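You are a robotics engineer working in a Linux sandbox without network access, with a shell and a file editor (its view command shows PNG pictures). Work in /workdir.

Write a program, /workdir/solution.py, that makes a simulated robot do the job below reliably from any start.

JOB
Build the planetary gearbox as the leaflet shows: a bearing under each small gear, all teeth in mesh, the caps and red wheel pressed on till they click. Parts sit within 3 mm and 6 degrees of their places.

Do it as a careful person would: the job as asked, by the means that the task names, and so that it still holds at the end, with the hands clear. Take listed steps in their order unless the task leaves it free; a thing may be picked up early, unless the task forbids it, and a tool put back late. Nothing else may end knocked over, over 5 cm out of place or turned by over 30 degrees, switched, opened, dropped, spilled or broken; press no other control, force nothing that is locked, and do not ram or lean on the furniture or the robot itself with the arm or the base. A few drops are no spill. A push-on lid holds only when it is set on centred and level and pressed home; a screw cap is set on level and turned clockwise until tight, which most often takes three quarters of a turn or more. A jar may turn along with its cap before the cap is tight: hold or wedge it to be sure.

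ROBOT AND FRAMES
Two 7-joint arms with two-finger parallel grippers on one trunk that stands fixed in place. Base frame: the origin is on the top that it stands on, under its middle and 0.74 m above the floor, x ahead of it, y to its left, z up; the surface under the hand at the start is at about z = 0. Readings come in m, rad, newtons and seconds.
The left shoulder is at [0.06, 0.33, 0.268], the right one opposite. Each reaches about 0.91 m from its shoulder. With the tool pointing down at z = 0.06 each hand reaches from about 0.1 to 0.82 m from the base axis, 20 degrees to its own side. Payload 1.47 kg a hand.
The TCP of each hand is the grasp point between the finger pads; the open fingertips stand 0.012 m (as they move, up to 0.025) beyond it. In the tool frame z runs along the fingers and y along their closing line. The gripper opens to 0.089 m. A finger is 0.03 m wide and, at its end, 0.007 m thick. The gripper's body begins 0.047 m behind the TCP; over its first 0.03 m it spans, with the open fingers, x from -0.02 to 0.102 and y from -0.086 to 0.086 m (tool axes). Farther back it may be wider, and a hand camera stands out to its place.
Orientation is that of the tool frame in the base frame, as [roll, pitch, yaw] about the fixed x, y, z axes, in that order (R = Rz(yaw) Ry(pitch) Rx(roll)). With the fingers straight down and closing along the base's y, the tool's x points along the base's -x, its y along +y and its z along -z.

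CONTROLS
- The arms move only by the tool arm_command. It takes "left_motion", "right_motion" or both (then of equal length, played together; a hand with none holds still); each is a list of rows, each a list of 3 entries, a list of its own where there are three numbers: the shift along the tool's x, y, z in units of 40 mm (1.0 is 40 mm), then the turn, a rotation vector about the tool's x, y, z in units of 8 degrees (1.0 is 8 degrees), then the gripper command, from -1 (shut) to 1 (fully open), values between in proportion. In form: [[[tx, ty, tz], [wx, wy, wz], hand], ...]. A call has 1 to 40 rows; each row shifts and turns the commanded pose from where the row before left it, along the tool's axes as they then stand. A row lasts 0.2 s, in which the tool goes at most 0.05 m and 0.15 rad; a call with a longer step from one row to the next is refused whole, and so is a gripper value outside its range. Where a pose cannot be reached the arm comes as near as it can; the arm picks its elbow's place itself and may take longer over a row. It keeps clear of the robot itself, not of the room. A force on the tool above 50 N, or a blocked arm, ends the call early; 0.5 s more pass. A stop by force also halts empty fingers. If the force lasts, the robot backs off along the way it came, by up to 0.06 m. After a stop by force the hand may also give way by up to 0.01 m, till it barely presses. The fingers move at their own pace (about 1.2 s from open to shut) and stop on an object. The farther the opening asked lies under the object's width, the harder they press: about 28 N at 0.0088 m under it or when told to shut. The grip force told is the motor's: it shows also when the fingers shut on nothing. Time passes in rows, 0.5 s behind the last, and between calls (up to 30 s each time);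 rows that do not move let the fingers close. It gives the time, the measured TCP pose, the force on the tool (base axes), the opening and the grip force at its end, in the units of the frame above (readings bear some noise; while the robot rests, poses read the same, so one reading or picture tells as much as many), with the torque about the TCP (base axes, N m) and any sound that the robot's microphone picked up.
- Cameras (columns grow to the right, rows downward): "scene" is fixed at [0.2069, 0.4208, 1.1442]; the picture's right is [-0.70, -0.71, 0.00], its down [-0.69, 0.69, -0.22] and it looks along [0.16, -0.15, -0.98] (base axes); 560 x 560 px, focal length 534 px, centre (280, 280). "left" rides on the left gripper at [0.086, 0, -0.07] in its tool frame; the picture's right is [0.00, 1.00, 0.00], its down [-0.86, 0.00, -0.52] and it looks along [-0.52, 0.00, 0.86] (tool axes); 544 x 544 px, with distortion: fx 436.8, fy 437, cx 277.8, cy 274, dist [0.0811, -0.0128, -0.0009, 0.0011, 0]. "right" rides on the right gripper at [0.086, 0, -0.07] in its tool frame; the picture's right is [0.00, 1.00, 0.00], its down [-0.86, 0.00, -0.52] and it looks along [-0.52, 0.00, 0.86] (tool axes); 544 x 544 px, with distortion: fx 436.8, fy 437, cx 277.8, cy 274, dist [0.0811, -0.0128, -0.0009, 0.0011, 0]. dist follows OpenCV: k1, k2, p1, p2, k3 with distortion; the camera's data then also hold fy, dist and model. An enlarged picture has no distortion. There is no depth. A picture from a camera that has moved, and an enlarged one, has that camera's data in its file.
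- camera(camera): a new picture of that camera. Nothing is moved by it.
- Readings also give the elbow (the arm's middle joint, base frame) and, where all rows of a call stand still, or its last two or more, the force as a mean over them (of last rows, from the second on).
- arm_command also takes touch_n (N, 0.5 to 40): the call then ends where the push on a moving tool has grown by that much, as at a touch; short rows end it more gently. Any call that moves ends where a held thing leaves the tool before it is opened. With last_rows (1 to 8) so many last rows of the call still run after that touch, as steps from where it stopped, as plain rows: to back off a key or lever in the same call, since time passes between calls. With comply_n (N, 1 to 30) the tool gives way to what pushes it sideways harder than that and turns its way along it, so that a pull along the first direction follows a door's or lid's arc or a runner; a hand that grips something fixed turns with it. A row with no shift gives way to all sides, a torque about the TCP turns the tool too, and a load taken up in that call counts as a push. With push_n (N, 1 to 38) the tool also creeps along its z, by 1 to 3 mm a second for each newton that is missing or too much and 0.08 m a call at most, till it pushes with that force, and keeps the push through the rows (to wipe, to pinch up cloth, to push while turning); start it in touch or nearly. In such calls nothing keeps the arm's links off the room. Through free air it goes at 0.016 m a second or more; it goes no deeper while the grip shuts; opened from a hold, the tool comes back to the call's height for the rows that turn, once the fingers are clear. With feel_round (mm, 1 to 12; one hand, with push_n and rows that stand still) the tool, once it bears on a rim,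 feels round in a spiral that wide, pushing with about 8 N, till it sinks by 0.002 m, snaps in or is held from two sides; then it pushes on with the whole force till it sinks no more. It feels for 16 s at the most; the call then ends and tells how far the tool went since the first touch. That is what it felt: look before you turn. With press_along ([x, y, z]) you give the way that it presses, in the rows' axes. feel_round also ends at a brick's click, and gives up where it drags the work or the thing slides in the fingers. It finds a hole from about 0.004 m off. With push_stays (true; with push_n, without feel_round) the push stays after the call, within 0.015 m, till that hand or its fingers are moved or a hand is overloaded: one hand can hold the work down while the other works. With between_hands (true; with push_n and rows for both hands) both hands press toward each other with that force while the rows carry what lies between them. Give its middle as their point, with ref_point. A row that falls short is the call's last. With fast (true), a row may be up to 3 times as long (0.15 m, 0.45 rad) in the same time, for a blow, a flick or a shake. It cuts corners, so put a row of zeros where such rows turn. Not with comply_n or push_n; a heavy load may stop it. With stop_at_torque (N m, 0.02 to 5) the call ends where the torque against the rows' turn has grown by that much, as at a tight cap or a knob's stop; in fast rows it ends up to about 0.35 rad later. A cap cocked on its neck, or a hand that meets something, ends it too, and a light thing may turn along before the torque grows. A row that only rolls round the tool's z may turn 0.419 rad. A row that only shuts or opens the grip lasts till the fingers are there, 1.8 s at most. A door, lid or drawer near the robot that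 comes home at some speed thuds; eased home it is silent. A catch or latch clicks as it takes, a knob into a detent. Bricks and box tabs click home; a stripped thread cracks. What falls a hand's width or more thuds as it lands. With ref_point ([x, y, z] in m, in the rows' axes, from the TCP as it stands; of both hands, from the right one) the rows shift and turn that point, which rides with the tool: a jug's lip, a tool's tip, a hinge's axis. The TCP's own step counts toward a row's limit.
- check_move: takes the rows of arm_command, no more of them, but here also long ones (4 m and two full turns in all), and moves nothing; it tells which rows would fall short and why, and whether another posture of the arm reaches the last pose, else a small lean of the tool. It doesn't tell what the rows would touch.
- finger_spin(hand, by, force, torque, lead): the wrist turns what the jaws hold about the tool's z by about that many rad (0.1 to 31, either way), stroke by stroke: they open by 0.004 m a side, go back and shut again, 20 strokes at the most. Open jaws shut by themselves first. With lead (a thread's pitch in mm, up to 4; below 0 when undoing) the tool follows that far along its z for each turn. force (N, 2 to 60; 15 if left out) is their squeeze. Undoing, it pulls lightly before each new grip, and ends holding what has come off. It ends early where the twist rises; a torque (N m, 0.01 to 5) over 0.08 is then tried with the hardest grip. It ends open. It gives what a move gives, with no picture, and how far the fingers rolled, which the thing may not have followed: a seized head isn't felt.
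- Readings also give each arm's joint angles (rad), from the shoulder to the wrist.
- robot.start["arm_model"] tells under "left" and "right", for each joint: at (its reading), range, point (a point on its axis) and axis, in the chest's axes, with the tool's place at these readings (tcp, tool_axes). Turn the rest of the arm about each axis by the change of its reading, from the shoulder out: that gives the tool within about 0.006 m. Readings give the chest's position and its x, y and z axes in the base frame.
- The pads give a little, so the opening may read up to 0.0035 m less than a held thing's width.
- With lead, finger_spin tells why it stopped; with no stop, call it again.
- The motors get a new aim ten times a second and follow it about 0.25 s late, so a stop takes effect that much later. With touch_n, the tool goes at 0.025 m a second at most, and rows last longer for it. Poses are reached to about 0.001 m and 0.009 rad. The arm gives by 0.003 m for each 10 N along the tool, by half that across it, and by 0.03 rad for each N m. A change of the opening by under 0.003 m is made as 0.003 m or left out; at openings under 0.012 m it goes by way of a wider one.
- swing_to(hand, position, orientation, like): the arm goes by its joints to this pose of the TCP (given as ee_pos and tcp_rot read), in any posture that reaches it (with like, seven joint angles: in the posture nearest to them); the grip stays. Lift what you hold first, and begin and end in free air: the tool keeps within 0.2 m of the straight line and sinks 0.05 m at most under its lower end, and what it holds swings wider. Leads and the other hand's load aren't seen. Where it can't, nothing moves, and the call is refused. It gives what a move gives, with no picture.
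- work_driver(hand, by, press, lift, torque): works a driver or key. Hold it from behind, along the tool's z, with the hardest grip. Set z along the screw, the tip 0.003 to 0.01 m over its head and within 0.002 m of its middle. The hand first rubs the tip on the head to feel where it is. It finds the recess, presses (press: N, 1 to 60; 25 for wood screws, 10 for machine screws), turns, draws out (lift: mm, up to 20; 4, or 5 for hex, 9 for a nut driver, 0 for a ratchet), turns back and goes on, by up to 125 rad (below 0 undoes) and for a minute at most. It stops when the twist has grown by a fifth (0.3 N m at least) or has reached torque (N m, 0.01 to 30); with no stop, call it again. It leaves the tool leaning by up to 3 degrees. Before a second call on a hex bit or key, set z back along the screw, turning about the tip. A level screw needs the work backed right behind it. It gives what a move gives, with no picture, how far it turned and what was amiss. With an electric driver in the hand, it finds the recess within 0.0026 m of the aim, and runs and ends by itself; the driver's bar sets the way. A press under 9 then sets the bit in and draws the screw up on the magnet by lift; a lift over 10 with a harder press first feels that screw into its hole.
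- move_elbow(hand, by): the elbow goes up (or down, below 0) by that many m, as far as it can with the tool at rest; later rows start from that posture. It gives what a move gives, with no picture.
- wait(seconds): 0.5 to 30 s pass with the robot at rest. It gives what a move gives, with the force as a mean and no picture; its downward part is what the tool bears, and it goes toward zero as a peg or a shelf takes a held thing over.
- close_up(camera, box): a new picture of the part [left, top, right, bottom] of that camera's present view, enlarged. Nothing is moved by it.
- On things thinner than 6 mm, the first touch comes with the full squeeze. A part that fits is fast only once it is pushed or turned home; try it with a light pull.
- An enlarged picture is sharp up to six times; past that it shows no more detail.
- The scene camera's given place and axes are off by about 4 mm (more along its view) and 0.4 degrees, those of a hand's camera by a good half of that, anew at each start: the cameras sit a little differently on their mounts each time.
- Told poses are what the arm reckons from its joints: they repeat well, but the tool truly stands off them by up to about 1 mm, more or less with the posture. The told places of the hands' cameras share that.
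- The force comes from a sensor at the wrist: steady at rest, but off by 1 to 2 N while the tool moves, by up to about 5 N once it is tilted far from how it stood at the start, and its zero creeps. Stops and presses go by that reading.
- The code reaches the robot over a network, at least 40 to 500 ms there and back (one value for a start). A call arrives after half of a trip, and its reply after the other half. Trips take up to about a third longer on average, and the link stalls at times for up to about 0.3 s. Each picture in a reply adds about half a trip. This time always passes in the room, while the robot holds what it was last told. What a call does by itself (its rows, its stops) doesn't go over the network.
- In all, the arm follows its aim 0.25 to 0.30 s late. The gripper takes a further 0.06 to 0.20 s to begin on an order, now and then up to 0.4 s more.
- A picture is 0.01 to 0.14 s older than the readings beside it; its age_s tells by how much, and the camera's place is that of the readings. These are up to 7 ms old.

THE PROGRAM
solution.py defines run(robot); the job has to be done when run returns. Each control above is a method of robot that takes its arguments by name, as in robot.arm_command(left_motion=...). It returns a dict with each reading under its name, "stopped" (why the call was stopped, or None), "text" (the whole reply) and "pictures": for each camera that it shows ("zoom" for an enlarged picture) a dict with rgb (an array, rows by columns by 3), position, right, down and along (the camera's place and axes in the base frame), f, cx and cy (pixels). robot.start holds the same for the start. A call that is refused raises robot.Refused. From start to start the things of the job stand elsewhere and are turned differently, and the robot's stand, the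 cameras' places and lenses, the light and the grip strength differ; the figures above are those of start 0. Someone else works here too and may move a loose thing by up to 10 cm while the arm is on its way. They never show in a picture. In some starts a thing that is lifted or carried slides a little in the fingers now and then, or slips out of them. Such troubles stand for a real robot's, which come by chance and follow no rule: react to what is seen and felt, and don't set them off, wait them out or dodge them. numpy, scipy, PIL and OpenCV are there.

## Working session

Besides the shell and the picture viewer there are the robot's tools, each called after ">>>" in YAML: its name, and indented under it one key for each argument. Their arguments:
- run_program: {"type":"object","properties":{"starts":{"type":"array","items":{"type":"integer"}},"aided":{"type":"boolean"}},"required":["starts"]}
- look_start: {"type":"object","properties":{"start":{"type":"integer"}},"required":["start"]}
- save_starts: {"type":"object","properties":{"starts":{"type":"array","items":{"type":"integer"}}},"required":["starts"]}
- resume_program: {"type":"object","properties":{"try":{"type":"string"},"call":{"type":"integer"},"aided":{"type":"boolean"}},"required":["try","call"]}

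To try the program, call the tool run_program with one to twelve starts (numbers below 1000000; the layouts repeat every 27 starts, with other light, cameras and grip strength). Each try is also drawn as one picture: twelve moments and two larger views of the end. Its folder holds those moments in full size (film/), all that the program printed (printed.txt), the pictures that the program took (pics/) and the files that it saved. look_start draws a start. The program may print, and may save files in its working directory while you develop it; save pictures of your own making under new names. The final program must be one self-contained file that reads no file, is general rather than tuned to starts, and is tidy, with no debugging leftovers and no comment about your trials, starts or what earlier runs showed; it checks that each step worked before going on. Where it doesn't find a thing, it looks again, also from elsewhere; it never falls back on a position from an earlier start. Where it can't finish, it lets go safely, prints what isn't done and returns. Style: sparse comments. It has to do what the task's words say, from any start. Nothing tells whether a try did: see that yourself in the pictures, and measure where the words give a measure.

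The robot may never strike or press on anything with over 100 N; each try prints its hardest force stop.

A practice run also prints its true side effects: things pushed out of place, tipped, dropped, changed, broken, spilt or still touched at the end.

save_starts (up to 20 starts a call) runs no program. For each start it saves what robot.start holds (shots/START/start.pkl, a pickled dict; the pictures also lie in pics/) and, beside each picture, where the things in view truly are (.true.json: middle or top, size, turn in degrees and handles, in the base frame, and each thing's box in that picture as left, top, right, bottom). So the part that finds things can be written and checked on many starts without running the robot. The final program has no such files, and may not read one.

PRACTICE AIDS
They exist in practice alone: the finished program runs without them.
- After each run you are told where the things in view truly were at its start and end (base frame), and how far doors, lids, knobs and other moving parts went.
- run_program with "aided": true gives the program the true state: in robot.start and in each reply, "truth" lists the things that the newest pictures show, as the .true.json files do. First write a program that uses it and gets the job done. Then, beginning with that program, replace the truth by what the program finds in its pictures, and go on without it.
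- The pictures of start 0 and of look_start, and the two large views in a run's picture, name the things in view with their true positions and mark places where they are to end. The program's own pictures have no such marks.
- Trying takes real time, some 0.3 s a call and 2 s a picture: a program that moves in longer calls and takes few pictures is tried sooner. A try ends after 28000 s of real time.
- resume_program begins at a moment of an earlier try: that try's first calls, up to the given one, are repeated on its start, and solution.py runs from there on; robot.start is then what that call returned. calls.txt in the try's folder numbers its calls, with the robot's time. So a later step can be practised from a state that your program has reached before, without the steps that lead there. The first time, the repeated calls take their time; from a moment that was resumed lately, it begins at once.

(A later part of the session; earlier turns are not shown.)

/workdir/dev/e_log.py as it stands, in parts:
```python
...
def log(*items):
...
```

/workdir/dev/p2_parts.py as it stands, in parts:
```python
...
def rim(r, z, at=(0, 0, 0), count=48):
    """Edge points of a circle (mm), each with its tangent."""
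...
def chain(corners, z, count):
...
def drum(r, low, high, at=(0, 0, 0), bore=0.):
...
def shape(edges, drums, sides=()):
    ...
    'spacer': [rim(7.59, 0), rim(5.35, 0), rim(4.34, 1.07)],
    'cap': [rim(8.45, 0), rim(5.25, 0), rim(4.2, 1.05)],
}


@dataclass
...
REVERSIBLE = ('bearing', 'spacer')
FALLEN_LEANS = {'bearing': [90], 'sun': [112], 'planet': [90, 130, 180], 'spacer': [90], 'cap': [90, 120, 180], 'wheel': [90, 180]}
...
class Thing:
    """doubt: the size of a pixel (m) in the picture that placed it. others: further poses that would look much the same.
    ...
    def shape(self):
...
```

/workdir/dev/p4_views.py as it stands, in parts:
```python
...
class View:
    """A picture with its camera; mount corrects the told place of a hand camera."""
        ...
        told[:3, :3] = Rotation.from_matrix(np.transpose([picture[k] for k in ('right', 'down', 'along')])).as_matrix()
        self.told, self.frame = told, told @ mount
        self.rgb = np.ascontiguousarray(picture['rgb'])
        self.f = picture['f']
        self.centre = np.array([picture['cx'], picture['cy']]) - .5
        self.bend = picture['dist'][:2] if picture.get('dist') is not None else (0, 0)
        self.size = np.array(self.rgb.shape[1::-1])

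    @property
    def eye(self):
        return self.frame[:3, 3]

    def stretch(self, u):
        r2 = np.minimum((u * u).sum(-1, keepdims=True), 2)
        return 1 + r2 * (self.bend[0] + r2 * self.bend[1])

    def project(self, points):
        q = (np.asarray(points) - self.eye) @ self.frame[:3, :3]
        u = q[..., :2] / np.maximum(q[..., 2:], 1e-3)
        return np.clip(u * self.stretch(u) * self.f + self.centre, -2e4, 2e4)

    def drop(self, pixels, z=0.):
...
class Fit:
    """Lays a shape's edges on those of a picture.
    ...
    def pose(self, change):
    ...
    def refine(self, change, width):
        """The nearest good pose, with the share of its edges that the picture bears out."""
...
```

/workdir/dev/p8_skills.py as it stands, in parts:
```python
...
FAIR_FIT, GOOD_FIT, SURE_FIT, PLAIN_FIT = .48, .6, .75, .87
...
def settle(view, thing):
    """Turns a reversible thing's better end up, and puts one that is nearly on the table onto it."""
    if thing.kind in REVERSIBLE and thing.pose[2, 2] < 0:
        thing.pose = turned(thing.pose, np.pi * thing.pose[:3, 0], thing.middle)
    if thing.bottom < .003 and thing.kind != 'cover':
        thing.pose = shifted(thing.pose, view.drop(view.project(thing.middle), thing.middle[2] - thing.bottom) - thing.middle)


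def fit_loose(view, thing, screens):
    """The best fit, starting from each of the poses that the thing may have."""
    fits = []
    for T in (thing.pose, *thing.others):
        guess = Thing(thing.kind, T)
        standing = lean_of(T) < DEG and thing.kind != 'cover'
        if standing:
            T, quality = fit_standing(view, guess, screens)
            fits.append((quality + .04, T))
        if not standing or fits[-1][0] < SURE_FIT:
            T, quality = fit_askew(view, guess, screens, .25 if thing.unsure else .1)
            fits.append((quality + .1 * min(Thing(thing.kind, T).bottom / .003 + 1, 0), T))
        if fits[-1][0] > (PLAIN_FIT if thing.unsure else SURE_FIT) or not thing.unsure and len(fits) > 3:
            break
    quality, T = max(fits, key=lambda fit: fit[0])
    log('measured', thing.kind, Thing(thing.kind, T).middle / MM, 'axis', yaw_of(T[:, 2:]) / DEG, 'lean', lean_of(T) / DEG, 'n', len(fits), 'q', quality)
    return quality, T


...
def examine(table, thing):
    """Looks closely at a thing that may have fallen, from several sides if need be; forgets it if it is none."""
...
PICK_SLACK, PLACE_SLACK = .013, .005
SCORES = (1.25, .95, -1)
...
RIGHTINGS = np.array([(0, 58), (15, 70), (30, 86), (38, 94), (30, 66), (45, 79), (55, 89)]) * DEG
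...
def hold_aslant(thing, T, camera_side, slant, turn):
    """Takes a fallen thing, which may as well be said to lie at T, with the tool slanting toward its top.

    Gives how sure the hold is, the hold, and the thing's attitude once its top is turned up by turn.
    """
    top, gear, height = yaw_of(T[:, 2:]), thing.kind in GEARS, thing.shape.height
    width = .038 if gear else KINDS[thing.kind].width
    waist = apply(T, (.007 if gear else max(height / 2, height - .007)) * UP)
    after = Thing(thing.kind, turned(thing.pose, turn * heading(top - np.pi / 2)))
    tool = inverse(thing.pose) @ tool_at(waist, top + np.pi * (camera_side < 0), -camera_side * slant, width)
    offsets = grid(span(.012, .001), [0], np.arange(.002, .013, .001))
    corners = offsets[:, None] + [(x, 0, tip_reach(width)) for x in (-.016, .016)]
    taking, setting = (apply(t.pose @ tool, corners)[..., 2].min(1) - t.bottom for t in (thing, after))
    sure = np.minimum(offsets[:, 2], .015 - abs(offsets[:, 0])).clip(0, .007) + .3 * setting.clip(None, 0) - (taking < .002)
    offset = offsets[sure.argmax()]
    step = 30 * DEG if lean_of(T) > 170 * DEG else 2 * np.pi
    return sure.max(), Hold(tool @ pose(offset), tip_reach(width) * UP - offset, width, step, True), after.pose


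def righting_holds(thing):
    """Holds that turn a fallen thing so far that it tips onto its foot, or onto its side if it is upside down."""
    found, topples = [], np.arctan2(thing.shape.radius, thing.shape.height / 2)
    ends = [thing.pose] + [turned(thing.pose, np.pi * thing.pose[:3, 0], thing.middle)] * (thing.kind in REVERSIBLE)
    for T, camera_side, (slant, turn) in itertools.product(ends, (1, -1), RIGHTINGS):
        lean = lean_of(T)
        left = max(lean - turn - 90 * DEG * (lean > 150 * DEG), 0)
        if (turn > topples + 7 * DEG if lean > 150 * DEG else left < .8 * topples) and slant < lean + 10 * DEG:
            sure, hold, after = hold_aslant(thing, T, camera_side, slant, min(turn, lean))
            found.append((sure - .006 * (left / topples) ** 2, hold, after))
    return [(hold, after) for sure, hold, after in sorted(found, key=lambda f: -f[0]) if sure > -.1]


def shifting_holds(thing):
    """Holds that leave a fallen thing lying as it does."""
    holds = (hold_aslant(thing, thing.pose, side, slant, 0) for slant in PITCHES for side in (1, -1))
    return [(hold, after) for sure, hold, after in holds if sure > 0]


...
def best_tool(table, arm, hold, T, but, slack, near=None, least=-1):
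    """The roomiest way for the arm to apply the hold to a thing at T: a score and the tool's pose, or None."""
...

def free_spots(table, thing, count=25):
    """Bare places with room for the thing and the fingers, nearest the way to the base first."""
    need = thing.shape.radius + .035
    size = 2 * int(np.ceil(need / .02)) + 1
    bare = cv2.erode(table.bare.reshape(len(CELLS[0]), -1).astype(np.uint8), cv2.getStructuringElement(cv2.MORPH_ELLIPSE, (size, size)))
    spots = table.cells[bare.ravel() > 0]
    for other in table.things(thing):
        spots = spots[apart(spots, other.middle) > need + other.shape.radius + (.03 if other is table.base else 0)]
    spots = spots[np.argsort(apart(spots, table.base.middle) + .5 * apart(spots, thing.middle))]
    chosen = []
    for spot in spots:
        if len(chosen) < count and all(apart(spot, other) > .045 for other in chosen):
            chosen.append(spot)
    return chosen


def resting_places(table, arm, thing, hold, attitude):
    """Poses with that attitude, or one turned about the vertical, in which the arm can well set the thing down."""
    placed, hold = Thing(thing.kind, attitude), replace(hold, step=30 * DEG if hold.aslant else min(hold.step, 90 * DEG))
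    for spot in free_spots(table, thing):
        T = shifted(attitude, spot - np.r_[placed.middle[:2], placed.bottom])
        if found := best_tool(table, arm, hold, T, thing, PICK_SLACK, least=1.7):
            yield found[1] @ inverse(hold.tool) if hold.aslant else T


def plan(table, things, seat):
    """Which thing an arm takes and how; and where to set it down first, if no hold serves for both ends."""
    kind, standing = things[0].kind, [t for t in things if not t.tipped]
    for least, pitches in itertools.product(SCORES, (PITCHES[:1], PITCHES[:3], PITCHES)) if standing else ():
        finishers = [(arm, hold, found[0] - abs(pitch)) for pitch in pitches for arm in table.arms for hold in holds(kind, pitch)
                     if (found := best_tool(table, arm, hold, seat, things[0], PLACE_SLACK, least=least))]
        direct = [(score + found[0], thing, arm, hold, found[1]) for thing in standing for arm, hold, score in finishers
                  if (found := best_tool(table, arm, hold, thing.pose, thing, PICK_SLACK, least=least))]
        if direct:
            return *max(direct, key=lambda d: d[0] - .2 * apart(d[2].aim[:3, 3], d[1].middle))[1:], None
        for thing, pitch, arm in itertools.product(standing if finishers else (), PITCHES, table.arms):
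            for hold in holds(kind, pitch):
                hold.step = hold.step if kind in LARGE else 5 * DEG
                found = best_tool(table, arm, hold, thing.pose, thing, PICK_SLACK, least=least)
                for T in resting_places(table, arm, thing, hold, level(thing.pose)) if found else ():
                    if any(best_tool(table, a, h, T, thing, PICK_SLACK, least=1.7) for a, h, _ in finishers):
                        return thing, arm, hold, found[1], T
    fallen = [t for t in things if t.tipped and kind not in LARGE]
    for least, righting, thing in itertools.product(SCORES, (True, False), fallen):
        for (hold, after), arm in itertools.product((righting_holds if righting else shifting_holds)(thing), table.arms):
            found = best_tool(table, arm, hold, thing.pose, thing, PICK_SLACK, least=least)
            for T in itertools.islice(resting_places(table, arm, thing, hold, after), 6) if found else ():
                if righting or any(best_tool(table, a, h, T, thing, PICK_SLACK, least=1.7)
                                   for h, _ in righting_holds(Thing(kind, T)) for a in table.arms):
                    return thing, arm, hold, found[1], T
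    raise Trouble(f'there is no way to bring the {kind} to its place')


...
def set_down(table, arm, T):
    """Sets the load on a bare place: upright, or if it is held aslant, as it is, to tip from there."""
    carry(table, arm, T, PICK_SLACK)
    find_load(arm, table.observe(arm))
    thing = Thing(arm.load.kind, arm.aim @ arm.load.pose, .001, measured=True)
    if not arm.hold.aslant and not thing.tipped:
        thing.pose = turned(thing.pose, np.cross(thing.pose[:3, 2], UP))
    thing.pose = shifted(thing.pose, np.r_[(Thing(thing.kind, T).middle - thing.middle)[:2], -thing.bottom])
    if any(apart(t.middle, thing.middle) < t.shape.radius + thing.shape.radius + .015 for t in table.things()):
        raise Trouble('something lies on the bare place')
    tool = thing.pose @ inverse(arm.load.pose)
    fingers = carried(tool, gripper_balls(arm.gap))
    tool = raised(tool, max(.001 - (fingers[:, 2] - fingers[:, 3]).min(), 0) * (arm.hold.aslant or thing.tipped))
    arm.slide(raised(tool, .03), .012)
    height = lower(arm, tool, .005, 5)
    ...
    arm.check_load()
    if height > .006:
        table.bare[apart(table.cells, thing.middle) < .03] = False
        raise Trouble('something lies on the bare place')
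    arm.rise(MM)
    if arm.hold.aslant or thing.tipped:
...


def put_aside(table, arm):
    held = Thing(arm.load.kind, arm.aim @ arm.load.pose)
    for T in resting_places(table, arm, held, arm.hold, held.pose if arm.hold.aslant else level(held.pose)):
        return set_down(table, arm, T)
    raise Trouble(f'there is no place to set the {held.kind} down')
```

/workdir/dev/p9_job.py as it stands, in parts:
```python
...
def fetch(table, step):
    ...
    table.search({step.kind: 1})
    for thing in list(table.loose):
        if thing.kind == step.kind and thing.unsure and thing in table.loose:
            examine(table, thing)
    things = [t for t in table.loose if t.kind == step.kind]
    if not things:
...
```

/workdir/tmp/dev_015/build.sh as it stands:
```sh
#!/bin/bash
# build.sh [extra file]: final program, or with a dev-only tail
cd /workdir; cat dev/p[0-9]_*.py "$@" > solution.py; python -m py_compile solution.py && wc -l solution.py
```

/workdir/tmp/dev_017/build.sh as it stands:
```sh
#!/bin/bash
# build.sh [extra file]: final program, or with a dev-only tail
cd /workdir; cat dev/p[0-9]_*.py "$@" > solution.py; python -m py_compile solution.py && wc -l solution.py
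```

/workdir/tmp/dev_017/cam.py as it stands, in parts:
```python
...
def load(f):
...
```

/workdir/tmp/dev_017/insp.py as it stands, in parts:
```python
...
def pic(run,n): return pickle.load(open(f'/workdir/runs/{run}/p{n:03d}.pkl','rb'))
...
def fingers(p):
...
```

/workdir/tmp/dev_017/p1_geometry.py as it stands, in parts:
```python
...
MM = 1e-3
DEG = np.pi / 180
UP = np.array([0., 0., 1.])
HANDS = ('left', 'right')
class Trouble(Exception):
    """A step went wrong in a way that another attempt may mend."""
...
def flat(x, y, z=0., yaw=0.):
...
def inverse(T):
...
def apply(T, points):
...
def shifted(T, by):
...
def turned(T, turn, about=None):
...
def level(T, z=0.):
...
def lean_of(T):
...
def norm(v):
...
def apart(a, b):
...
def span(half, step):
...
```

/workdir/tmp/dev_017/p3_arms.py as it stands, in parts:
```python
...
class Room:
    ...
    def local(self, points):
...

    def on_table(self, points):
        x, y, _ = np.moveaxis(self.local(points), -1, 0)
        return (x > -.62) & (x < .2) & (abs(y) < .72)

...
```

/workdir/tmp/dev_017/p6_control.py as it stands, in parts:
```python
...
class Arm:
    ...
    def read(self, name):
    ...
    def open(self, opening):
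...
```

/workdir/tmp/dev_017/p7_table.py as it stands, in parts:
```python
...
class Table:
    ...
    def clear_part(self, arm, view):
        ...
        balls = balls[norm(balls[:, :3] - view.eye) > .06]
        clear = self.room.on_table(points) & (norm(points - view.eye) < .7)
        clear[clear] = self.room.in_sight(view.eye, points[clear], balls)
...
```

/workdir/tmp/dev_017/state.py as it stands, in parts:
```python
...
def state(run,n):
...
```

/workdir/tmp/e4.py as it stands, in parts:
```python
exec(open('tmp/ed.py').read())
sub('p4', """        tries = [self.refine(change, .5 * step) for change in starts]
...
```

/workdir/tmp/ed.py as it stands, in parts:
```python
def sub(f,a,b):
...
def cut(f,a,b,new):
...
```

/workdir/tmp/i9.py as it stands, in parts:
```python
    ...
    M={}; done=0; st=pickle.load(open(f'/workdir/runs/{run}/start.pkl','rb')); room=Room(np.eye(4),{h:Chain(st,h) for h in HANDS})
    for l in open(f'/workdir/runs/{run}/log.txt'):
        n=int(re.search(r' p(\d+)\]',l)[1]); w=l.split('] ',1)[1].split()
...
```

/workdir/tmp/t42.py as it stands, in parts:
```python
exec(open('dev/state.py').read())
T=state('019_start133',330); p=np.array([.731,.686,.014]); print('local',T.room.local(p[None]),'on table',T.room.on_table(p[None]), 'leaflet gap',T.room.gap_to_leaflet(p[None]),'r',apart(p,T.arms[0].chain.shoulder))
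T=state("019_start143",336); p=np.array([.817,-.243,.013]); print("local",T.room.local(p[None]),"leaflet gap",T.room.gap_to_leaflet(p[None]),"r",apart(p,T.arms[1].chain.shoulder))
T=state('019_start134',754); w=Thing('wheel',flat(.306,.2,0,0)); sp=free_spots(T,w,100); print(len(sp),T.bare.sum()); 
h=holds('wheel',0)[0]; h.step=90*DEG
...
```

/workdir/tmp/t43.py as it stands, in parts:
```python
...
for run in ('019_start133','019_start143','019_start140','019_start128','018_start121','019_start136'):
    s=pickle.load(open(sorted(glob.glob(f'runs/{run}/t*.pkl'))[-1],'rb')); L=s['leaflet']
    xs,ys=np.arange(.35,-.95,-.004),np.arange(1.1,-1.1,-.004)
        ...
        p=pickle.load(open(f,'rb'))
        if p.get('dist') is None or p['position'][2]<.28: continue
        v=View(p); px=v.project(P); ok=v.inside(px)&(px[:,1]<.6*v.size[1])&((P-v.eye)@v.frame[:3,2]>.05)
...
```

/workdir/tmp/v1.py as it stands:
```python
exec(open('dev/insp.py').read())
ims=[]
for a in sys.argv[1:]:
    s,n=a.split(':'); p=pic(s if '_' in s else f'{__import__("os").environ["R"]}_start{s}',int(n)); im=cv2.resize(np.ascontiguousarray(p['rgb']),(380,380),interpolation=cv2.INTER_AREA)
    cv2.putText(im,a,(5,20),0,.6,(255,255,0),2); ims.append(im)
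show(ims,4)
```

View /workdir/tmp/a.png

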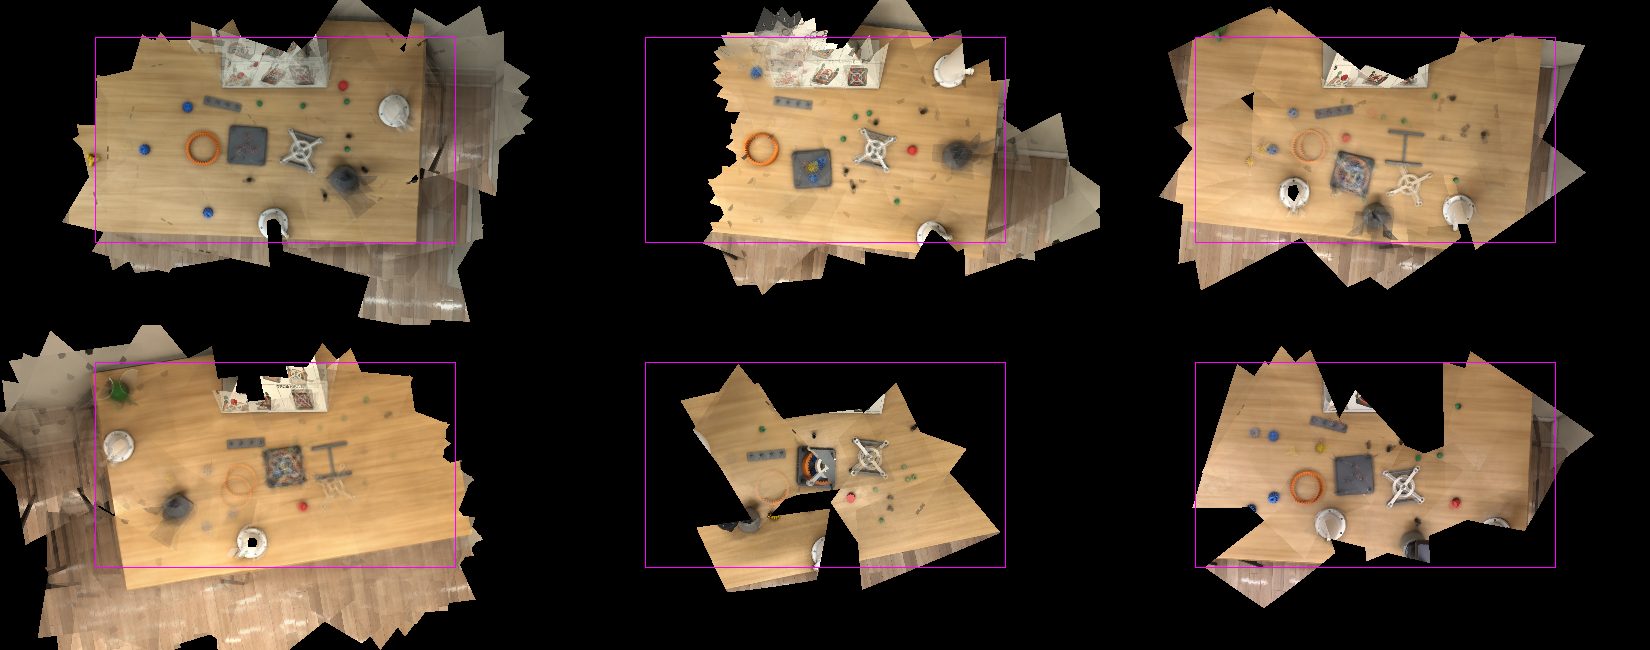

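```bash
cd /workdir; export OMP_NUM_THREADS=1 OPENBLAS_NUM_THREADS=1; cat > tmp/e5.py <<'EOF'
exec(open('tmp/ed.py').read())
# table margin once something has been dropped
sub('p3', """    def on_table(self, points):
        x, y, _ = np.moveaxis(self.local(points), -1, 0)
        return (x > -.62) & (x < .2) & (abs(y) < .72)""", """    def on_table(self, points, margin=0.):
        x, y, _ = np.moveaxis(self.local(points), -1, 0)
        return (x > -.62 - margin) & (x < .2) & (abs(y) < .72 + margin)""")
sub('p7', "clear = self.room.on_table(points) & (", "clear = self.room.on_table(points, .15 if self.dropped else 0) & (")
# wheel's ends
sub('p2', """    'cap': [rim(8.45, 0), rim(5.25, 0), rim(4.2, 1.05)],
}
""", """    'cap': [rim(8.45, 0), rim(5.25, 0), rim(4.2, 1.05)],
}
WHEEL_HOLE = shape([rim(7.1, 0), rim(6.2, .9)], [drum(16.5, 0, 18, bore=6.2), drum(16.5, 0, .9, bore=7.1)])
""")
sub('p2', """    @property
    def size(self):""", """    @property
    def upended(self):
        return turned(self.pose, np.pi * self.pose[:3, 0], self.middle)

    @property
    def size(self):""")
sub('p8', """    if thing.kind in REVERSIBLE and thing.pose[2, 2] < 0:
        thing.pose = turned(thing.pose, np.pi * thing.pose[:3, 0], thing.middle)
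""", """    if thing.kind in REVERSIBLE and thing.pose[2, 2] < 0:
        thing.pose = thing.upended
""")
sub('p8', """        thing.pose = turned(thing.pose, np.pi * thing.pose[:3, 0], thing.middle)
    if hold.aslant:""", """        thing.pose = thing.upended
    if hold.aslant:""")
sub('p8', '''def fit_loose(view, thing, screens):''', '''def tell_ends(view, wheel, screens):
    """The wheel's pose the right way round; only the hole tells its foot from its top."""
    foot_seen, top_seen = sorted((wheel.pose, wheel.upended), key=lambda T: apply(inverse(T), view.eye)[2])
    quality, _ = Fit(view, WHEEL_HOLE, foot_seen, [.3 * MM] * 3 + [.003] * 3, screens).refine(np.zeros(6), .3 * MM)
    log('hole', quality)
    return foot_seen if quality > GOOD_FIT else top_seen


def fit_loose(view, thing, screens):''')
sub('p8', """    quality, T = max(fits, key=lambda fit: fit[0])
""", """    quality, T = max(fits, key=lambda fit: fit[0])
    if thing.kind == 'wheel':
        T = tell_ends(view, Thing('wheel', T), screens)
""")
# righting by way of a half-way rest
cut('p8', 'def righting_holds(thing):', 'def shifting_holds', '''def righting_holds(thing):
    """Holds that turn a fallen thing so far that it tips onto its foot; one that is upside down is brought to rest half way."""
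    found, topples = [], np.arctan2(thing.shape.radius, thing.shape.height / 2)
    ends = [thing.pose] + [thing.upended] * (thing.kind in REVERSIBLE and lean_of(thing.pose) > 60 * DEG)
    half_way = (max(lean for lean in FALLEN_LEANS[thing.kind] if lean < 180) + 4) * DEG
    for T, camera_side, (slant, most) in itertools.product(ends, (1, -1), RIGHTINGS):
        lean = lean_of(T)
        needed, spare = (lean - half_way, 10 * DEG) if lean > 150 * DEG else (lean, .8 * topples)
        left = max(needed - most, 0)
        if left < spare and slant < lean + 10 * DEG:
            sure, hold, after = hold_aslant(thing, T, camera_side, slant, needed - left)
            found.append((sure - .006 * (left / topples) ** 2, hold, after))
    return [(hold, after) for sure, hold, after in sorted(found, key=lambda f: -f[0]) if sure > -.1]


''')
sub('p8', "    width = .038 if gear else", "    width = .039 if gear else")
sub('p8', """    for least, righting, thing in itertools.product(SCORES, (True, False), fallen):
        for (hold, after), arm in itertools.product((righting_holds if righting else shifting_holds)(thing), table.arms):""",
"""    for least, holds_for, thing in itertools.product(SCORES, (righting_holds, shifting_holds), fallen):
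        for (hold, after), arm in itertools.product(holds_for(thing), table.arms):
            ends_upright = holds_for is righting_holds and lean_of(thing.pose) < 150 * DEG""")
sub('p8', """                if righting or any(best_tool(table, a, h, T, thing, PICK_SLACK, least=1.7)
                                   for h, _ in""", """                if ends_upright or any(best_tool(table, a, h, T, thing, PICK_SLACK, least=1.7)
                                       for h, _ in""")
# places
sub('p8', '''def free_spots(table, thing, count=25):
    """Bare places with room for the thing and the fingers, nearest the way to the base first."""''',
'''def free_spots(table, arm, thing, count=25):
    """Bare places in the arm's reach with room for the thing and the fingers, nearest the way to the base first."""''')
sub('p8', "    spots = table.cells[bare.ravel() > 0]\n", "    spots = table.cells[(bare.ravel() > 0) & (apart(table.cells, arm.chain.shoulder) < .75)]\n")
sub('p8', "def resting_places(table, arm, thing, hold, attitude):", "def resting_places(table, arm, thing, hold, attitude, least=1.7):")
sub('p8', "for spot in free_spots(table, thing):", "for spot in free_spots(table, arm, thing):")
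sub('p8', """        if found := best_tool(table, arm, hold, T, thing, PICK_SLACK, least=1.7):
            yield""", """        if found := best_tool(table, arm, hold, T, thing, PICK_SLACK, least=least):
            yield""")
sub('p8', """    for T in resting_places(table, arm, held, arm.hold, held.pose if arm.hold.aslant else level(held.pose)):
        return set_down(table, arm, T)
""", """    for least in (1.7, *SCORES):
        for T in resting_places(table, arm, held, arm.hold, held.pose if arm.hold.aslant else level(held.pose), least):
            return set_down(table, arm, T)
""")
sub('p8', """    if height > .006:
        table.bare[apart(table.cells, thing.middle) < .03] = False
        raise Trouble('something lies on the bare place')""", """    if not -.003 < height < .006:
        table.bare[apart(table.cells, thing.middle) < .03] = False
        raise Trouble(f'the {thing.kind} does not come to rest on the table')""")
sub('p9', """    for thing in list(table.loose):
        if thing.kind == step.kind and thing.unsure and thing in table.loose:
            examine(table, thing)
""", """    examined = []
    for _ in range(6):
        if thing := next((t for t in table.loose if t.kind == step.kind and t.unsure and t not in examined), None):
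            examined.append(thing)
            examine(table, thing)
""")
EOF
python tmp/e5.py; dev/build.sh dev/e_log.py; cat > tmp/t44.py <<'EOF'
exec(open('dev/state.py').read())
def mount(run,p):
    s=pickle.load(open(sorted(glob.glob(f'runs/{run}/t*.pkl'))[-1],'rb')); l=p['last']
    i=int(np.argmin([norm(np.array(l[h+'_ee_pos'])-p['position']) for h in HANDS])); return s['arms'][i][2]
import re
for run in sorted(glob.glob('runs/01[6789]*')):
    if not glob.glob(run+'/t*.pkl'): continue
    run=run[5:]
    for l in open(f'runs/{run}/log.txt'):
        m=re.match(r'\[\d+ \d+s p(\d+)\] measured wheel \[(.*?)\] axis (\S+) lean (\S+)',l)
        if m:
            p=pic(run,int(m[1])); v=View(p,mount(run,p)); c=np.array(eval(m[2]))*MM; ax,lean=float(m[3]),float(m[4])
            T=flat(0,0,0,ax*DEG)@pose(turn=(0,lean*DEG,0)); T=shifted(T,c-apply(T,9*MM*UP)); w=Thing('wheel',T)
            f,t=sorted((w.pose,w.upended),key=lambda T:apply(inverse(T),v.eye)[2])
            q=Fit(v,WHEEL_HOLE,f,[.3*MM]*3+[.003]*3,fingers(p)).refine(np.zeros(6),.3*MM)[0]
            tr=[x.get('tilt') for x in (p['truth'] or []) if 'wheel' in str(x)]
            if lean>5 or q>.2: print(run,m[1],'lean',lean,'foot seen',f is w.pose,'q',round(q,2),tr)
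            if run=='019_start134' and m[1] in('182','185'):
                for k,(r0,z0) in enumerate(((7.1,0),(6.2,.9))):
                    print(max((round(Fit(v,shape([rim(r0+a,z0+b)],WHEEL_HOLE.drums/[1,1,1,1,1,.5]),f,[.05*MM]*3+[.0003]*3).refine(np.zeros(6),.1*MM)[0],2),round(r0+a,2),round(z0+b,2)) for a in span(.4,.1) for b in (span(.4,.1) if z0 else [0])))
EOF
python tmp/t44.py
```

```text
2181 solution.py
016_start84 95 lean 0.1 foot seen False q 0.22 []
016_start88 20 lean 0.12 foot seen False q 0.83 []
016_start88 22 lean 0.14 foot seen False q 0.79 []
016_start90 26 lean 26.48 foot seen False q 0.16 []
016_start90 28 lean 26.36 foot seen False q 0.1 []
016_start91 43 lean 0.11 foot seen False q 0.21 []
016_start93 97 lean 0.08 foot seen False q 0.21 []
016_start93 100 lean 0.07 foot seen False q 0.8 []
016_start93 102 lean 0.09 foot seen False q 0.75 []
016_start95 333 lean 0.2 foot seen False q 0.87 []
016_start95 335 lean 0.27 foot seen False q 0.86 []
017_start101 23 lean 93.99 foot seen True q 0.22 []
017_start101 25 lean 94.09 foot seen False q 0.83 []
017_start101 28 lean 85.97 foot seen True q 0.93 []
017_start101 30 lean 86.24 foot seen False q 0.26 []
017_start105 110 lean 0.13 foot seen False q 0.84 []
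017_start105 112 lean 0.17 foot seen False q 0.77 []
017_start97 45 lean 0.14 foot seen False q 0.86 []
017_start97 47 lean 0.13 foot seen False q 0.86 []
017_start98 149 lean 0.04 foot seen False q 0.9 []
017_start98 151 lean 0.08 foot seen False q 0.86 []
017_start99 41 lean 93.81 foot seen False q 0.88 []
017_start99 43 lean 93.77 foot seen False q 0.9 []
017_start99 46 lean 0.09 foot seen False q 0.9 []
017_start99 48 lean 0.04 foot seen False q 0.87 []
018_start122 120 lean 0.09 foot seen False q 0.2 []
019_start129 179 lean 88.51 foot seen False q 0.24 []
019_start129 181 lean 88.44 foot seen False q 0.26 []
019_start132 172 lean 12.85 foot seen False q 0.1 []
019_start132 174 lean 12.89 foot seen False q 0.12 []
019_start134 182 lean 0.0 foot seen False q 0.84 []
(np.float64(0.85), np.float64(7.2), 0)
(np.float64(0.99), np.float64(6.2), np.float64(1.2))
019_start134 185 lean 0.09 foot seen False q 0.83 []
(np.float64(0.88), np.float64(7.2), 0)
(np.float64(0.99), np.float64(6.2), np.float64(0.9))
019_start140 208 lean 0.16 foot seen False q 0.78 []
019_start140 210 lean 0.15 foot seen False q 0.84 []
019_start140 217 lean 0.09 foot seen False q 0.85 []
019_start140 224 lean 0.13 foot seen False q 0.87 []
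019_start140 231 lean 0.07 foot seen False q 0.87 []
019_start140 238 lean 0.14 foot seen False q 0.85 []
019_start140 245 lean 0.12 foot seen False q 0.87 []
019_start140 252 lean 0.09 foot seen False q 0.88 []
019_start140 259 lean 0.11 foot seen False q 0.87 []
019_start140 266 lean 0.11 foot seen False q 0.87 []
019_start140 273 lean 0.11 foot seen False q 0.88 []
019_start140 280 lean 0.13 foot seen False q 0.86 []
019_start140 287 lean 0.11 foot seen False q 0.86 []
019_start140 294 lean 0.13 foot seen False q 0.87 []
019_start140 301 lean 0.1 foot seen False q 0.86 []
```

```bash
cd /workdir; export OMP_NUM_THREADS=1 OPENBLAS_NUM_THREADS=1; sed -i 's/shape(\[rim(7.1, 0), rim(6.2, .9)\], \[drum(16.5, 0, 18, bore=6.2), drum(16.5, 0, .9, bore=7.1)\])/shape([rim(7.2, 0), rim(6.2, 1)], [drum(16.5, 1, 18, bore=6.2), drum(16.5, 0, 1, bore=7.2)])/' dev/p2_parts.py; grep -n WHEEL_HOLE dev/p2_parts.py; for s in 128 129 130 132 134 140; do echo "== $s"; grep "TROUBLE\|INJECT" runs/019_start$s/log.txt | grep -v "slipped" | sed 's/TROUBLE //; s/ [0-9]*s p/ p/; s/INJECT/**/; s/\[[-0-9.,]*\]$//' | awk '{k=$0; sub(/^\[[^]]*\] /,"",k); if(k==last){n++} else {if(n)printf " x%d",n+1; printf "\n%s",$0; n=0}; last=k} END{if(n)printf " x%d",n+1; print ""}' | cut -c1-90; done
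```

```text
136:WHEEL_HOLE = shape([rim(7.2, 0), rim(6.2, 1)], [drum(16.5, 1, 18, bore=6.2), drum(16.5, 0, 1, bore=7.2)])
== 128

[190 p57] ** early sun 
[341 p97] ** early ring 
[405 p114] ** early spacer 
[471 p132] ** late spacer 
[581 p162] ** late cap 
[588 p165] there is no way to bring the cap to its place x6
[1127 p329] final there is no way to bring the cap to its place
== 129

[79 p26] ** early bearing 
[94 p31] the bearing is not between the fingers
[98 p32] the bearing is no longer there
[141 p46] ** early sun 
[304 p98] ** early spacer  x2
[384 p118] no spacer is to be seen
[436 p134] ** early cover 
[472 p144] ** early cap 
[504 p154] there is no room to take the cap
[512 p156] ** early cap 
[608 p176] ** early wheel 
== 130

[64 p19] ** late bearing 
[91 p28] the bearing is not in its place
[260 p77] ** early planet 
[514 p143] ** early cap  x2
== 132

[118 p37] ** late sun 
[166 p54] ** early planet 
[235 p76] ** late spacer 
[254 p81] ** early spacer 
[411 p121] the cap does not go in
[436 p126] ** early cap 
[464 p131] ** late cap 
[621 p169] ** late wheel 
== 134

[88 p28] ** early bearing 
[140 p43] the bearing does not go in
[160 p48] ** late sun 
[192 p59] ** early planet 
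[207 p64] the planet is not between the fingers
[211 p65] the planet is no longer there
[293 p92] ** early spacer 
[434 p126] ** early cap  x2
[518 p145] something lies on the bare place
[527 p147] the cap does not go in x2
[661 p175] the right arm finds no free way x5
[672 p175] the left arm would meet the robot
[676 p175] the right arm finds no free way x2
[689 p177] ** early wheel 
[705 p180] the right arm finds no free way
[741 p187] the wheel does not go in x3
[754 p191] there is no place to set the wheel down x16
[754 p191] final there is no place to set the wheel down
== 140

[86 p25] ** late bearing 
[171 p50] ** early sun 
[313 p87] ** early ring 
[338 p94] the ring does not go in
[372 p104] ** early spacer  x2
[495 p139] there is no room to take the cover
[511 p141] ** early cover 
[544 p151] ** early cap  x2
[764 p200] ** late wheel 
[801 p212] the wheel does not go in x26
```

```bash
cd /workdir; tail -22 runs/019_start140/log.txt | cut -c1-130; grep -n "" runs/019_start134/log.txt | sed -n '/\[51[0-9] /,/\[53[5-9] /p' | cut -c1-130 | head -20; grep -n "" runs/019_start134/log.txt | sed -n '/\[65[0-9] /,/\[68[0-9] /p' | grep -v "travel:\|----" | cut -c1-190 | head -40
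```

```text
[1131 2139s p298] TROUBLE the wheel does not go in
[1132 2141s p298] ---- wheel 27
[1134 2144s p299] in hand [-0.32,-0.37,0.45] [-0.03,0.02,0.03] ray 0.54 q 0.93
[1136 2151s p299] set down -0.40 drop 0.00 lean 0.00
[1139 2156s p299] plan right [389.16,37.46,9.00] False pitch 0.00 lean 0.00
[1143 2158s p301] measured wheel [389.75,38.27,8.79] axis -135.15 lean 0.10 n 1 q 1.00
[1146 2165s p301] closed 34.00 [-0.13,-0.45,-0.60] [-2.10,-0.40,-1.10]
[1147 2168s p301] STOP arm_command stopped in row 10 (right hand): the held thing left the tool; the commanded pose is now the mea
[1147 2168s p301] TROUBLE the wheel has slipped out
[1147 2168s p301] LOST wheel [389.20,38.00,119.40]
[1147 2168s p301] ---- wheel 28
[1157 2185s p304] measured wheel [399.59,52.74,9.23] axis -108.66 lean 0.14 n 1 q 1.01
[1157 2185s p304] plan left [399.59,52.74,9.23] False pitch 0.14 lean 0.14
[1161 2189s p306] measured wheel [399.53,52.98,9.09] axis -97.67 lean 0.12 n 1 q 1.00
[1164 2196s p306] closed 34.00 [0.17,-0.04,0.29] [0.20,1.00,-0.40]
[1167 2200s p307] base [1.53,-0.92,0.75] [-0.25,0.03,-3.02] z 0.36 q 0.85
[1167 2200s p307] in hand [0.20,-0.17,0.34] [0.01,-0.06,0.01] ray 0.10 q 0.91
[1169 2203s p308] in hand [0.36,-0.23,0.20] [-0.07,0.00,0.07] ray -0.11 q 0.94
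[1170 2207s p308] lowered 1.26 [0.64,-0.25,-1.26] [-0.93,-0.37,-0.50]
[1173 2211s p309] seated [-0.47,0.42,0.90] [0.08,0.03,0.14] q 0.95
[1177 2220s p309] pressed [1.43,-2.95,-0.12] snap
[1179 2223s p309] end 4041
240:[511 958s p144] closed 18.00 [0.03,-0.37,-0.19] [0.40,-0.60,1.00]
241:[516 967s p145] in hand [1.65,-0.22,-1.37] [-0.20,0.38,-0.12] ray -2.14 q 0.88
242:[518 974s p145] set down 18.67 drop 0.00 lean 0.00
243:[518 974s p145] TROUBLE something lies on the bare place
244:[519 976s p145] ---- cap 3
245:[519 976s p145] REFUSED left [0.94,-0.78,-0.25,3.01,0.26,1.21,-2.32] [0.52,-0.63,0.00,2.99,-0.77,0.50,1.36] [0.63,0.14,0.07,1.
246:[519 976s p145] REFUSED left [0.94,-0.78,-0.25,3.01,0.26,1.21,-2.32] [0.73,-0.71,-0.12,3.00,-0.25,0.86,-0.48] [0.63,0.14,0.07,
247:[523 983s p146] base [-1.89,0.40,-0.17] [0.04,0.12,-1.38] z -0.13 q 0.88
248:[523 983s p146] in hand [1.43,-0.25,-1.02] [-0.45,0.15,-0.26] ray -1.74 q 0.87
249:[525 986s p147] in hand [0.53,-0.27,0.03] [-0.04,0.41,-0.02] ray -0.36 q 0.92
250:[526 989s p147] lowered 8.03 [4.16,0.01,-6.87] [-0.90,-1.00,-1.09]
251:[527 990s p147]   again 7.33 [3.58,-0.15,-6.40] [-1.07,-1.12,-0.95]
252:[527 990s p147] TROUBLE the cap does not go in
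253:[528 993s p147] ---- cap 4
254:[530 994s p148] base [0.21,0.10,-0.11] [0.01,-0.15,-0.02] z -0.24 q 0.85
255:[530 994s p148] in hand [1.42,-0.24,-0.98] [-0.38,-0.03,-0.22] ray -1.70 q 0.85
256:[532 997s p149] in hand [0.52,-0.26,0.06] [0.01,0.42,0.01] ray -0.33 q 0.94
257:[533 999s p149] lowered 8.04 [3.83,-0.42,-7.07] [-0.36,-1.64,-1.35]
258:[534 1001s p149]   again 7.94 [3.64,-0.15,-7.06] [-0.56,-1.13,-1.01]
259:[534 1001s p149] TROUBLE the cap does not go in
306:[650 1219s p174] lowered 7.69 [0.30,0.16,-7.69] [-0.51,-0.03,-0.80]
307:[651 1222s p174]   again 0.49 [0.52,0.23,-0.49] [-0.18,0.13,-1.70]
308:[654 1225s p175] seated [0.56,0.28,0.65] [0.08,-0.34,-0.00] q 0.95
309:[658 1234s p175] pressed [0.80,-0.74,0.62] None
310:[659 1237s p175] pressed [1.00,-1.04,-0.68] snap
312:[660 1239s p175] plan right [-86.10,-60.59,9.00] True pitch 30.00 lean 0.00
316:[661 1241s p175] TROUBLE the right arm finds no free way
318:[661 1241s p175] plan right [-86.10,-60.59,9.00] True pitch 30.00 lean 0.00
322:[662 1246s p175] TROUBLE the right arm finds no free way
324:[662 1246s p175] plan right [-86.10,-60.59,9.00] True pitch 38.00 lean 0.00
328:[663 1251s p175] TROUBLE the right arm finds no free way
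330:[663 1251s p175] plan right [-86.10,-60.59,9.00] True pitch 38.00 lean 0.00
334:[664 1256s p175] TROUBLE the right arm finds no free way
336:[664 1256s p175] plan right [-86.10,-60.59,9.00] True pitch 45.00 lean 0.00
340:[665 1262s p175] TROUBLE the right arm finds no free way
342:[665 1262s p175] plan left [-86.10,-60.59,9.00] True pitch 55.00 lean 0.00
343:[669 1276s p175] REFUSED left [2.43,-0.33,0.02,2.04,0.00,1.43,2.40] [2.37,0.65,0.00,1.60,-0.55,1.71,2.62] [0.38,-0.72,-0.02,2.38,-0.01,1.49,-2.38]
344:[670 1278s p175] REFUSED left [2.34,0.16,0.07,1.82,-0.28,1.57,2.52] [2.37,0.65,0.00,1.60,-0.55,1.71,2.62] [0.38,-0.72,-0.02,2.38,-0.01,1.49,-2.38]
345:[671 1279s p175] REFUSED left [2.35,0.40,0.04,1.71,-0.42,1.64,2.57] [2.37,0.65,0.00,1.60,-0.55,1.71,2.62] [0.38,-0.72,-0.02,2.38,-0.01,1.49,-2.38]
346:[671 1279s p175] REFUSED left [2.35,0.40,0.04,1.71,-0.42,1.64,2.57] [2.36,0.52,0.02,1.65,-0.49,1.67,2.60] [0.38,-0.72,-0.02,2.38,-0.01,1.49,-2.38]
347:[672 1281s p175] REFUSED left [2.35,0.46,0.04,1.69,-0.46,1.66,2.59] [2.36,0.52,0.02,1.65,-0.49,1.67,2.60] [0.38,-0.72,-0.02,2.38,-0.01,1.49,-2.38]
349:[672 1281s p175] TROUBLE the left arm would meet the robot
351:[672 1281s p175] plan right [-86.10,-60.59,9.00] True pitch 15.00 lean 0.00
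355:[676 1300s p175] TROUBLE the right arm finds no free way
357:[676 1300s p175] plan right [-86.10,-60.59,9.00] True pitch 30.00 lean 0.00
361:[677 1310s p175] TROUBLE the right arm finds no free way
363:[677 1310s p175] plan left [-86.10,-60.59,9.00] True pitch 38.00 lean 0.00
364:[685 1332s p177] measured wheel [-86.44,-58.08,9.50] axis -179.14 lean 0.05 n 1 q 0.96
```

```bash
cd /workdir; export OMP_NUM_THREADS=1 OPENBLAS_NUM_THREADS=1; sed -n 232,243p runs/019_start134/log.txt | cut -c1-130; sed -n '/\[3[2-3][0-9] /p' runs/019_start140/log.txt | cut -c1-130 | tail -12;  sed -n '/\[\(8\|9\)[0-9] /p' runs/019_start130/log.txt | cut -c1-130 | tail -9; sed -n '/\[\(39\|40\|41\)[0-9] /p' runs/019_start132/log.txt | cut -c1-130 | tail -12; R=019 python tmp/v1.py 134:143 134:145 134:147 140:93 140:94 130:27 130:28 132:121 129:108 129:112 128:163 128:165
```

```text
[494 923s p139] closed 17.60 [0.40,-0.15,0.26] [-0.40,-0.10,0.90]
[495 925s p139] INJECT early cap [384.90,358.25,120.00]
[497 928s p139] TROUBLE the cap has slipped out
[497 928s p139] LOST cap [423.60,357.00,120.50]
[497 928s p139] ---- cap 2
[502 933s p142] measured cap [460.99,326.48,9.13] axis -50.60 lean 86.26 n 8 q 0.88
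[502 933s p142] plan left [28.80,-102.77,8.00] True pitch 30.00 lean 0.00
[508 951s p144] measured cap [28.18,-102.90,7.88] axis -1.93 lean 0.00 n 1 q 1.03
[511 958s p144] closed 18.00 [0.03,-0.37,-0.19] [0.40,-0.60,1.00]
[516 967s p145] in hand [1.65,-0.22,-1.37] [-0.20,0.38,-0.12] ray -2.14 q 0.88
[518 974s p145] set down 18.67 drop 0.00 lean 0.00
[518 974s p145] TROUBLE something lies on the bare place
[324 615s p90] measured ring [254.28,259.09,7.78] axis -120.36 lean 0.13 n 1 q 1.01
[324 615s p90] plan right [254.28,259.09,7.78] False pitch 0.13 lean 0.13
[328 621s p92] measured ring [254.59,258.90,7.74] axis -105.32 lean 0.13 n 1 q 1.01
[331 628s p92] closed 15.50 [0.47,0.41,-0.01] [-0.60,-1.10,-0.90]
[334 632s p93] base [-1.70,0.86,-0.59] [0.24,-0.24,3.35] z -0.21 q 0.83
[334 632s p93] in hand [-0.54,0.41,0.37] [-0.22,0.06,0.31] ray 0.40 q 0.86
[336 637s p94] in hand [-0.58,0.39,0.20] [-0.11,0.05,0.28] ray 0.33 q 0.89
[337 640s p94] lowered 14.49 [0.21,-0.72,-14.49] [-0.90,0.87,0.40]
[338 642s p94]   again 13.69 [0.47,-0.53,-13.69] [-1.12,0.90,1.00]
[338 642s p94] TROUBLE the ring does not go in
[339 644s p94] ---- ring 2
[85 160s p26] in hand LOST 0.43
[86 160s p27] in hand [-7.82,-1.13,9.92] [-0.11,-7.43,-0.01] ray 12.60 q 0.51
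[87 164s p27] lowered 2.92 [0.30,-0.04,-2.90] [0.12,-0.28,-0.79]
[88 166s p27]   again 0.72 [1.36,-0.15,-0.55] [-0.23,-0.40,-9.00]
[91 170s p28] seated [0.88,-0.77,-7.97] [1.27,-0.21,0.00] q 0.31
[91 170s p28] TROUBLE the bearing is not in its place
[91 170s p28] ---- bearing 2
[98 178s p32] measured bearing [298.73,55.41,22.74] axis 48.92 lean 57.03 n 1 q 0.88
[98 178s p32] plan left [298.73,55.41,22.74] True pitch 0.00 lean 57.03
[407 974s p120] base [-0.08,0.44,-0.31] [-0.19,0.49,-0.16] z -0.42 q 0.87
[407 974s p120] in hand [0.06,0.25,0.56] [-0.09,0.36,-0.00] ray 0.37 q 0.90
[409 978s p121] in hand [0.25,0.21,0.35] [-0.00,0.13,-0.00] ray 0.09 q 0.90
[410 982s p121] lowered 8.85 [0.00,0.07,-8.85] [0.31,-0.04,-0.50]
[411 984s p121]   again 8.35 [0.65,-0.12,-8.35] [0.10,0.02,0.10]
[411 984s p121] TROUBLE the cap does not go in
[412 987s p121] ---- cap 1
[414 988s p122] base [0.25,-0.08,-0.05] [-0.10,0.14,0.31] z -0.47 q 0.83
[414 988s p122] in hand [-0.01,0.21,0.67] [-0.06,-0.27,-0.00] ray 0.49 q 0.89
[416 992s p123] in hand [0.25,0.18,0.42] [0.01,0.16,-0.00] ray 0.13 q 0.90
[417 996s p123] lowered 8.14 [0.46,-0.17,-8.14] [0.06,0.21,-0.30]
[418 999s p123]   again 1.14 [0.48,-0.17,-1.14] [0.08,0.12,-0.80]
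```

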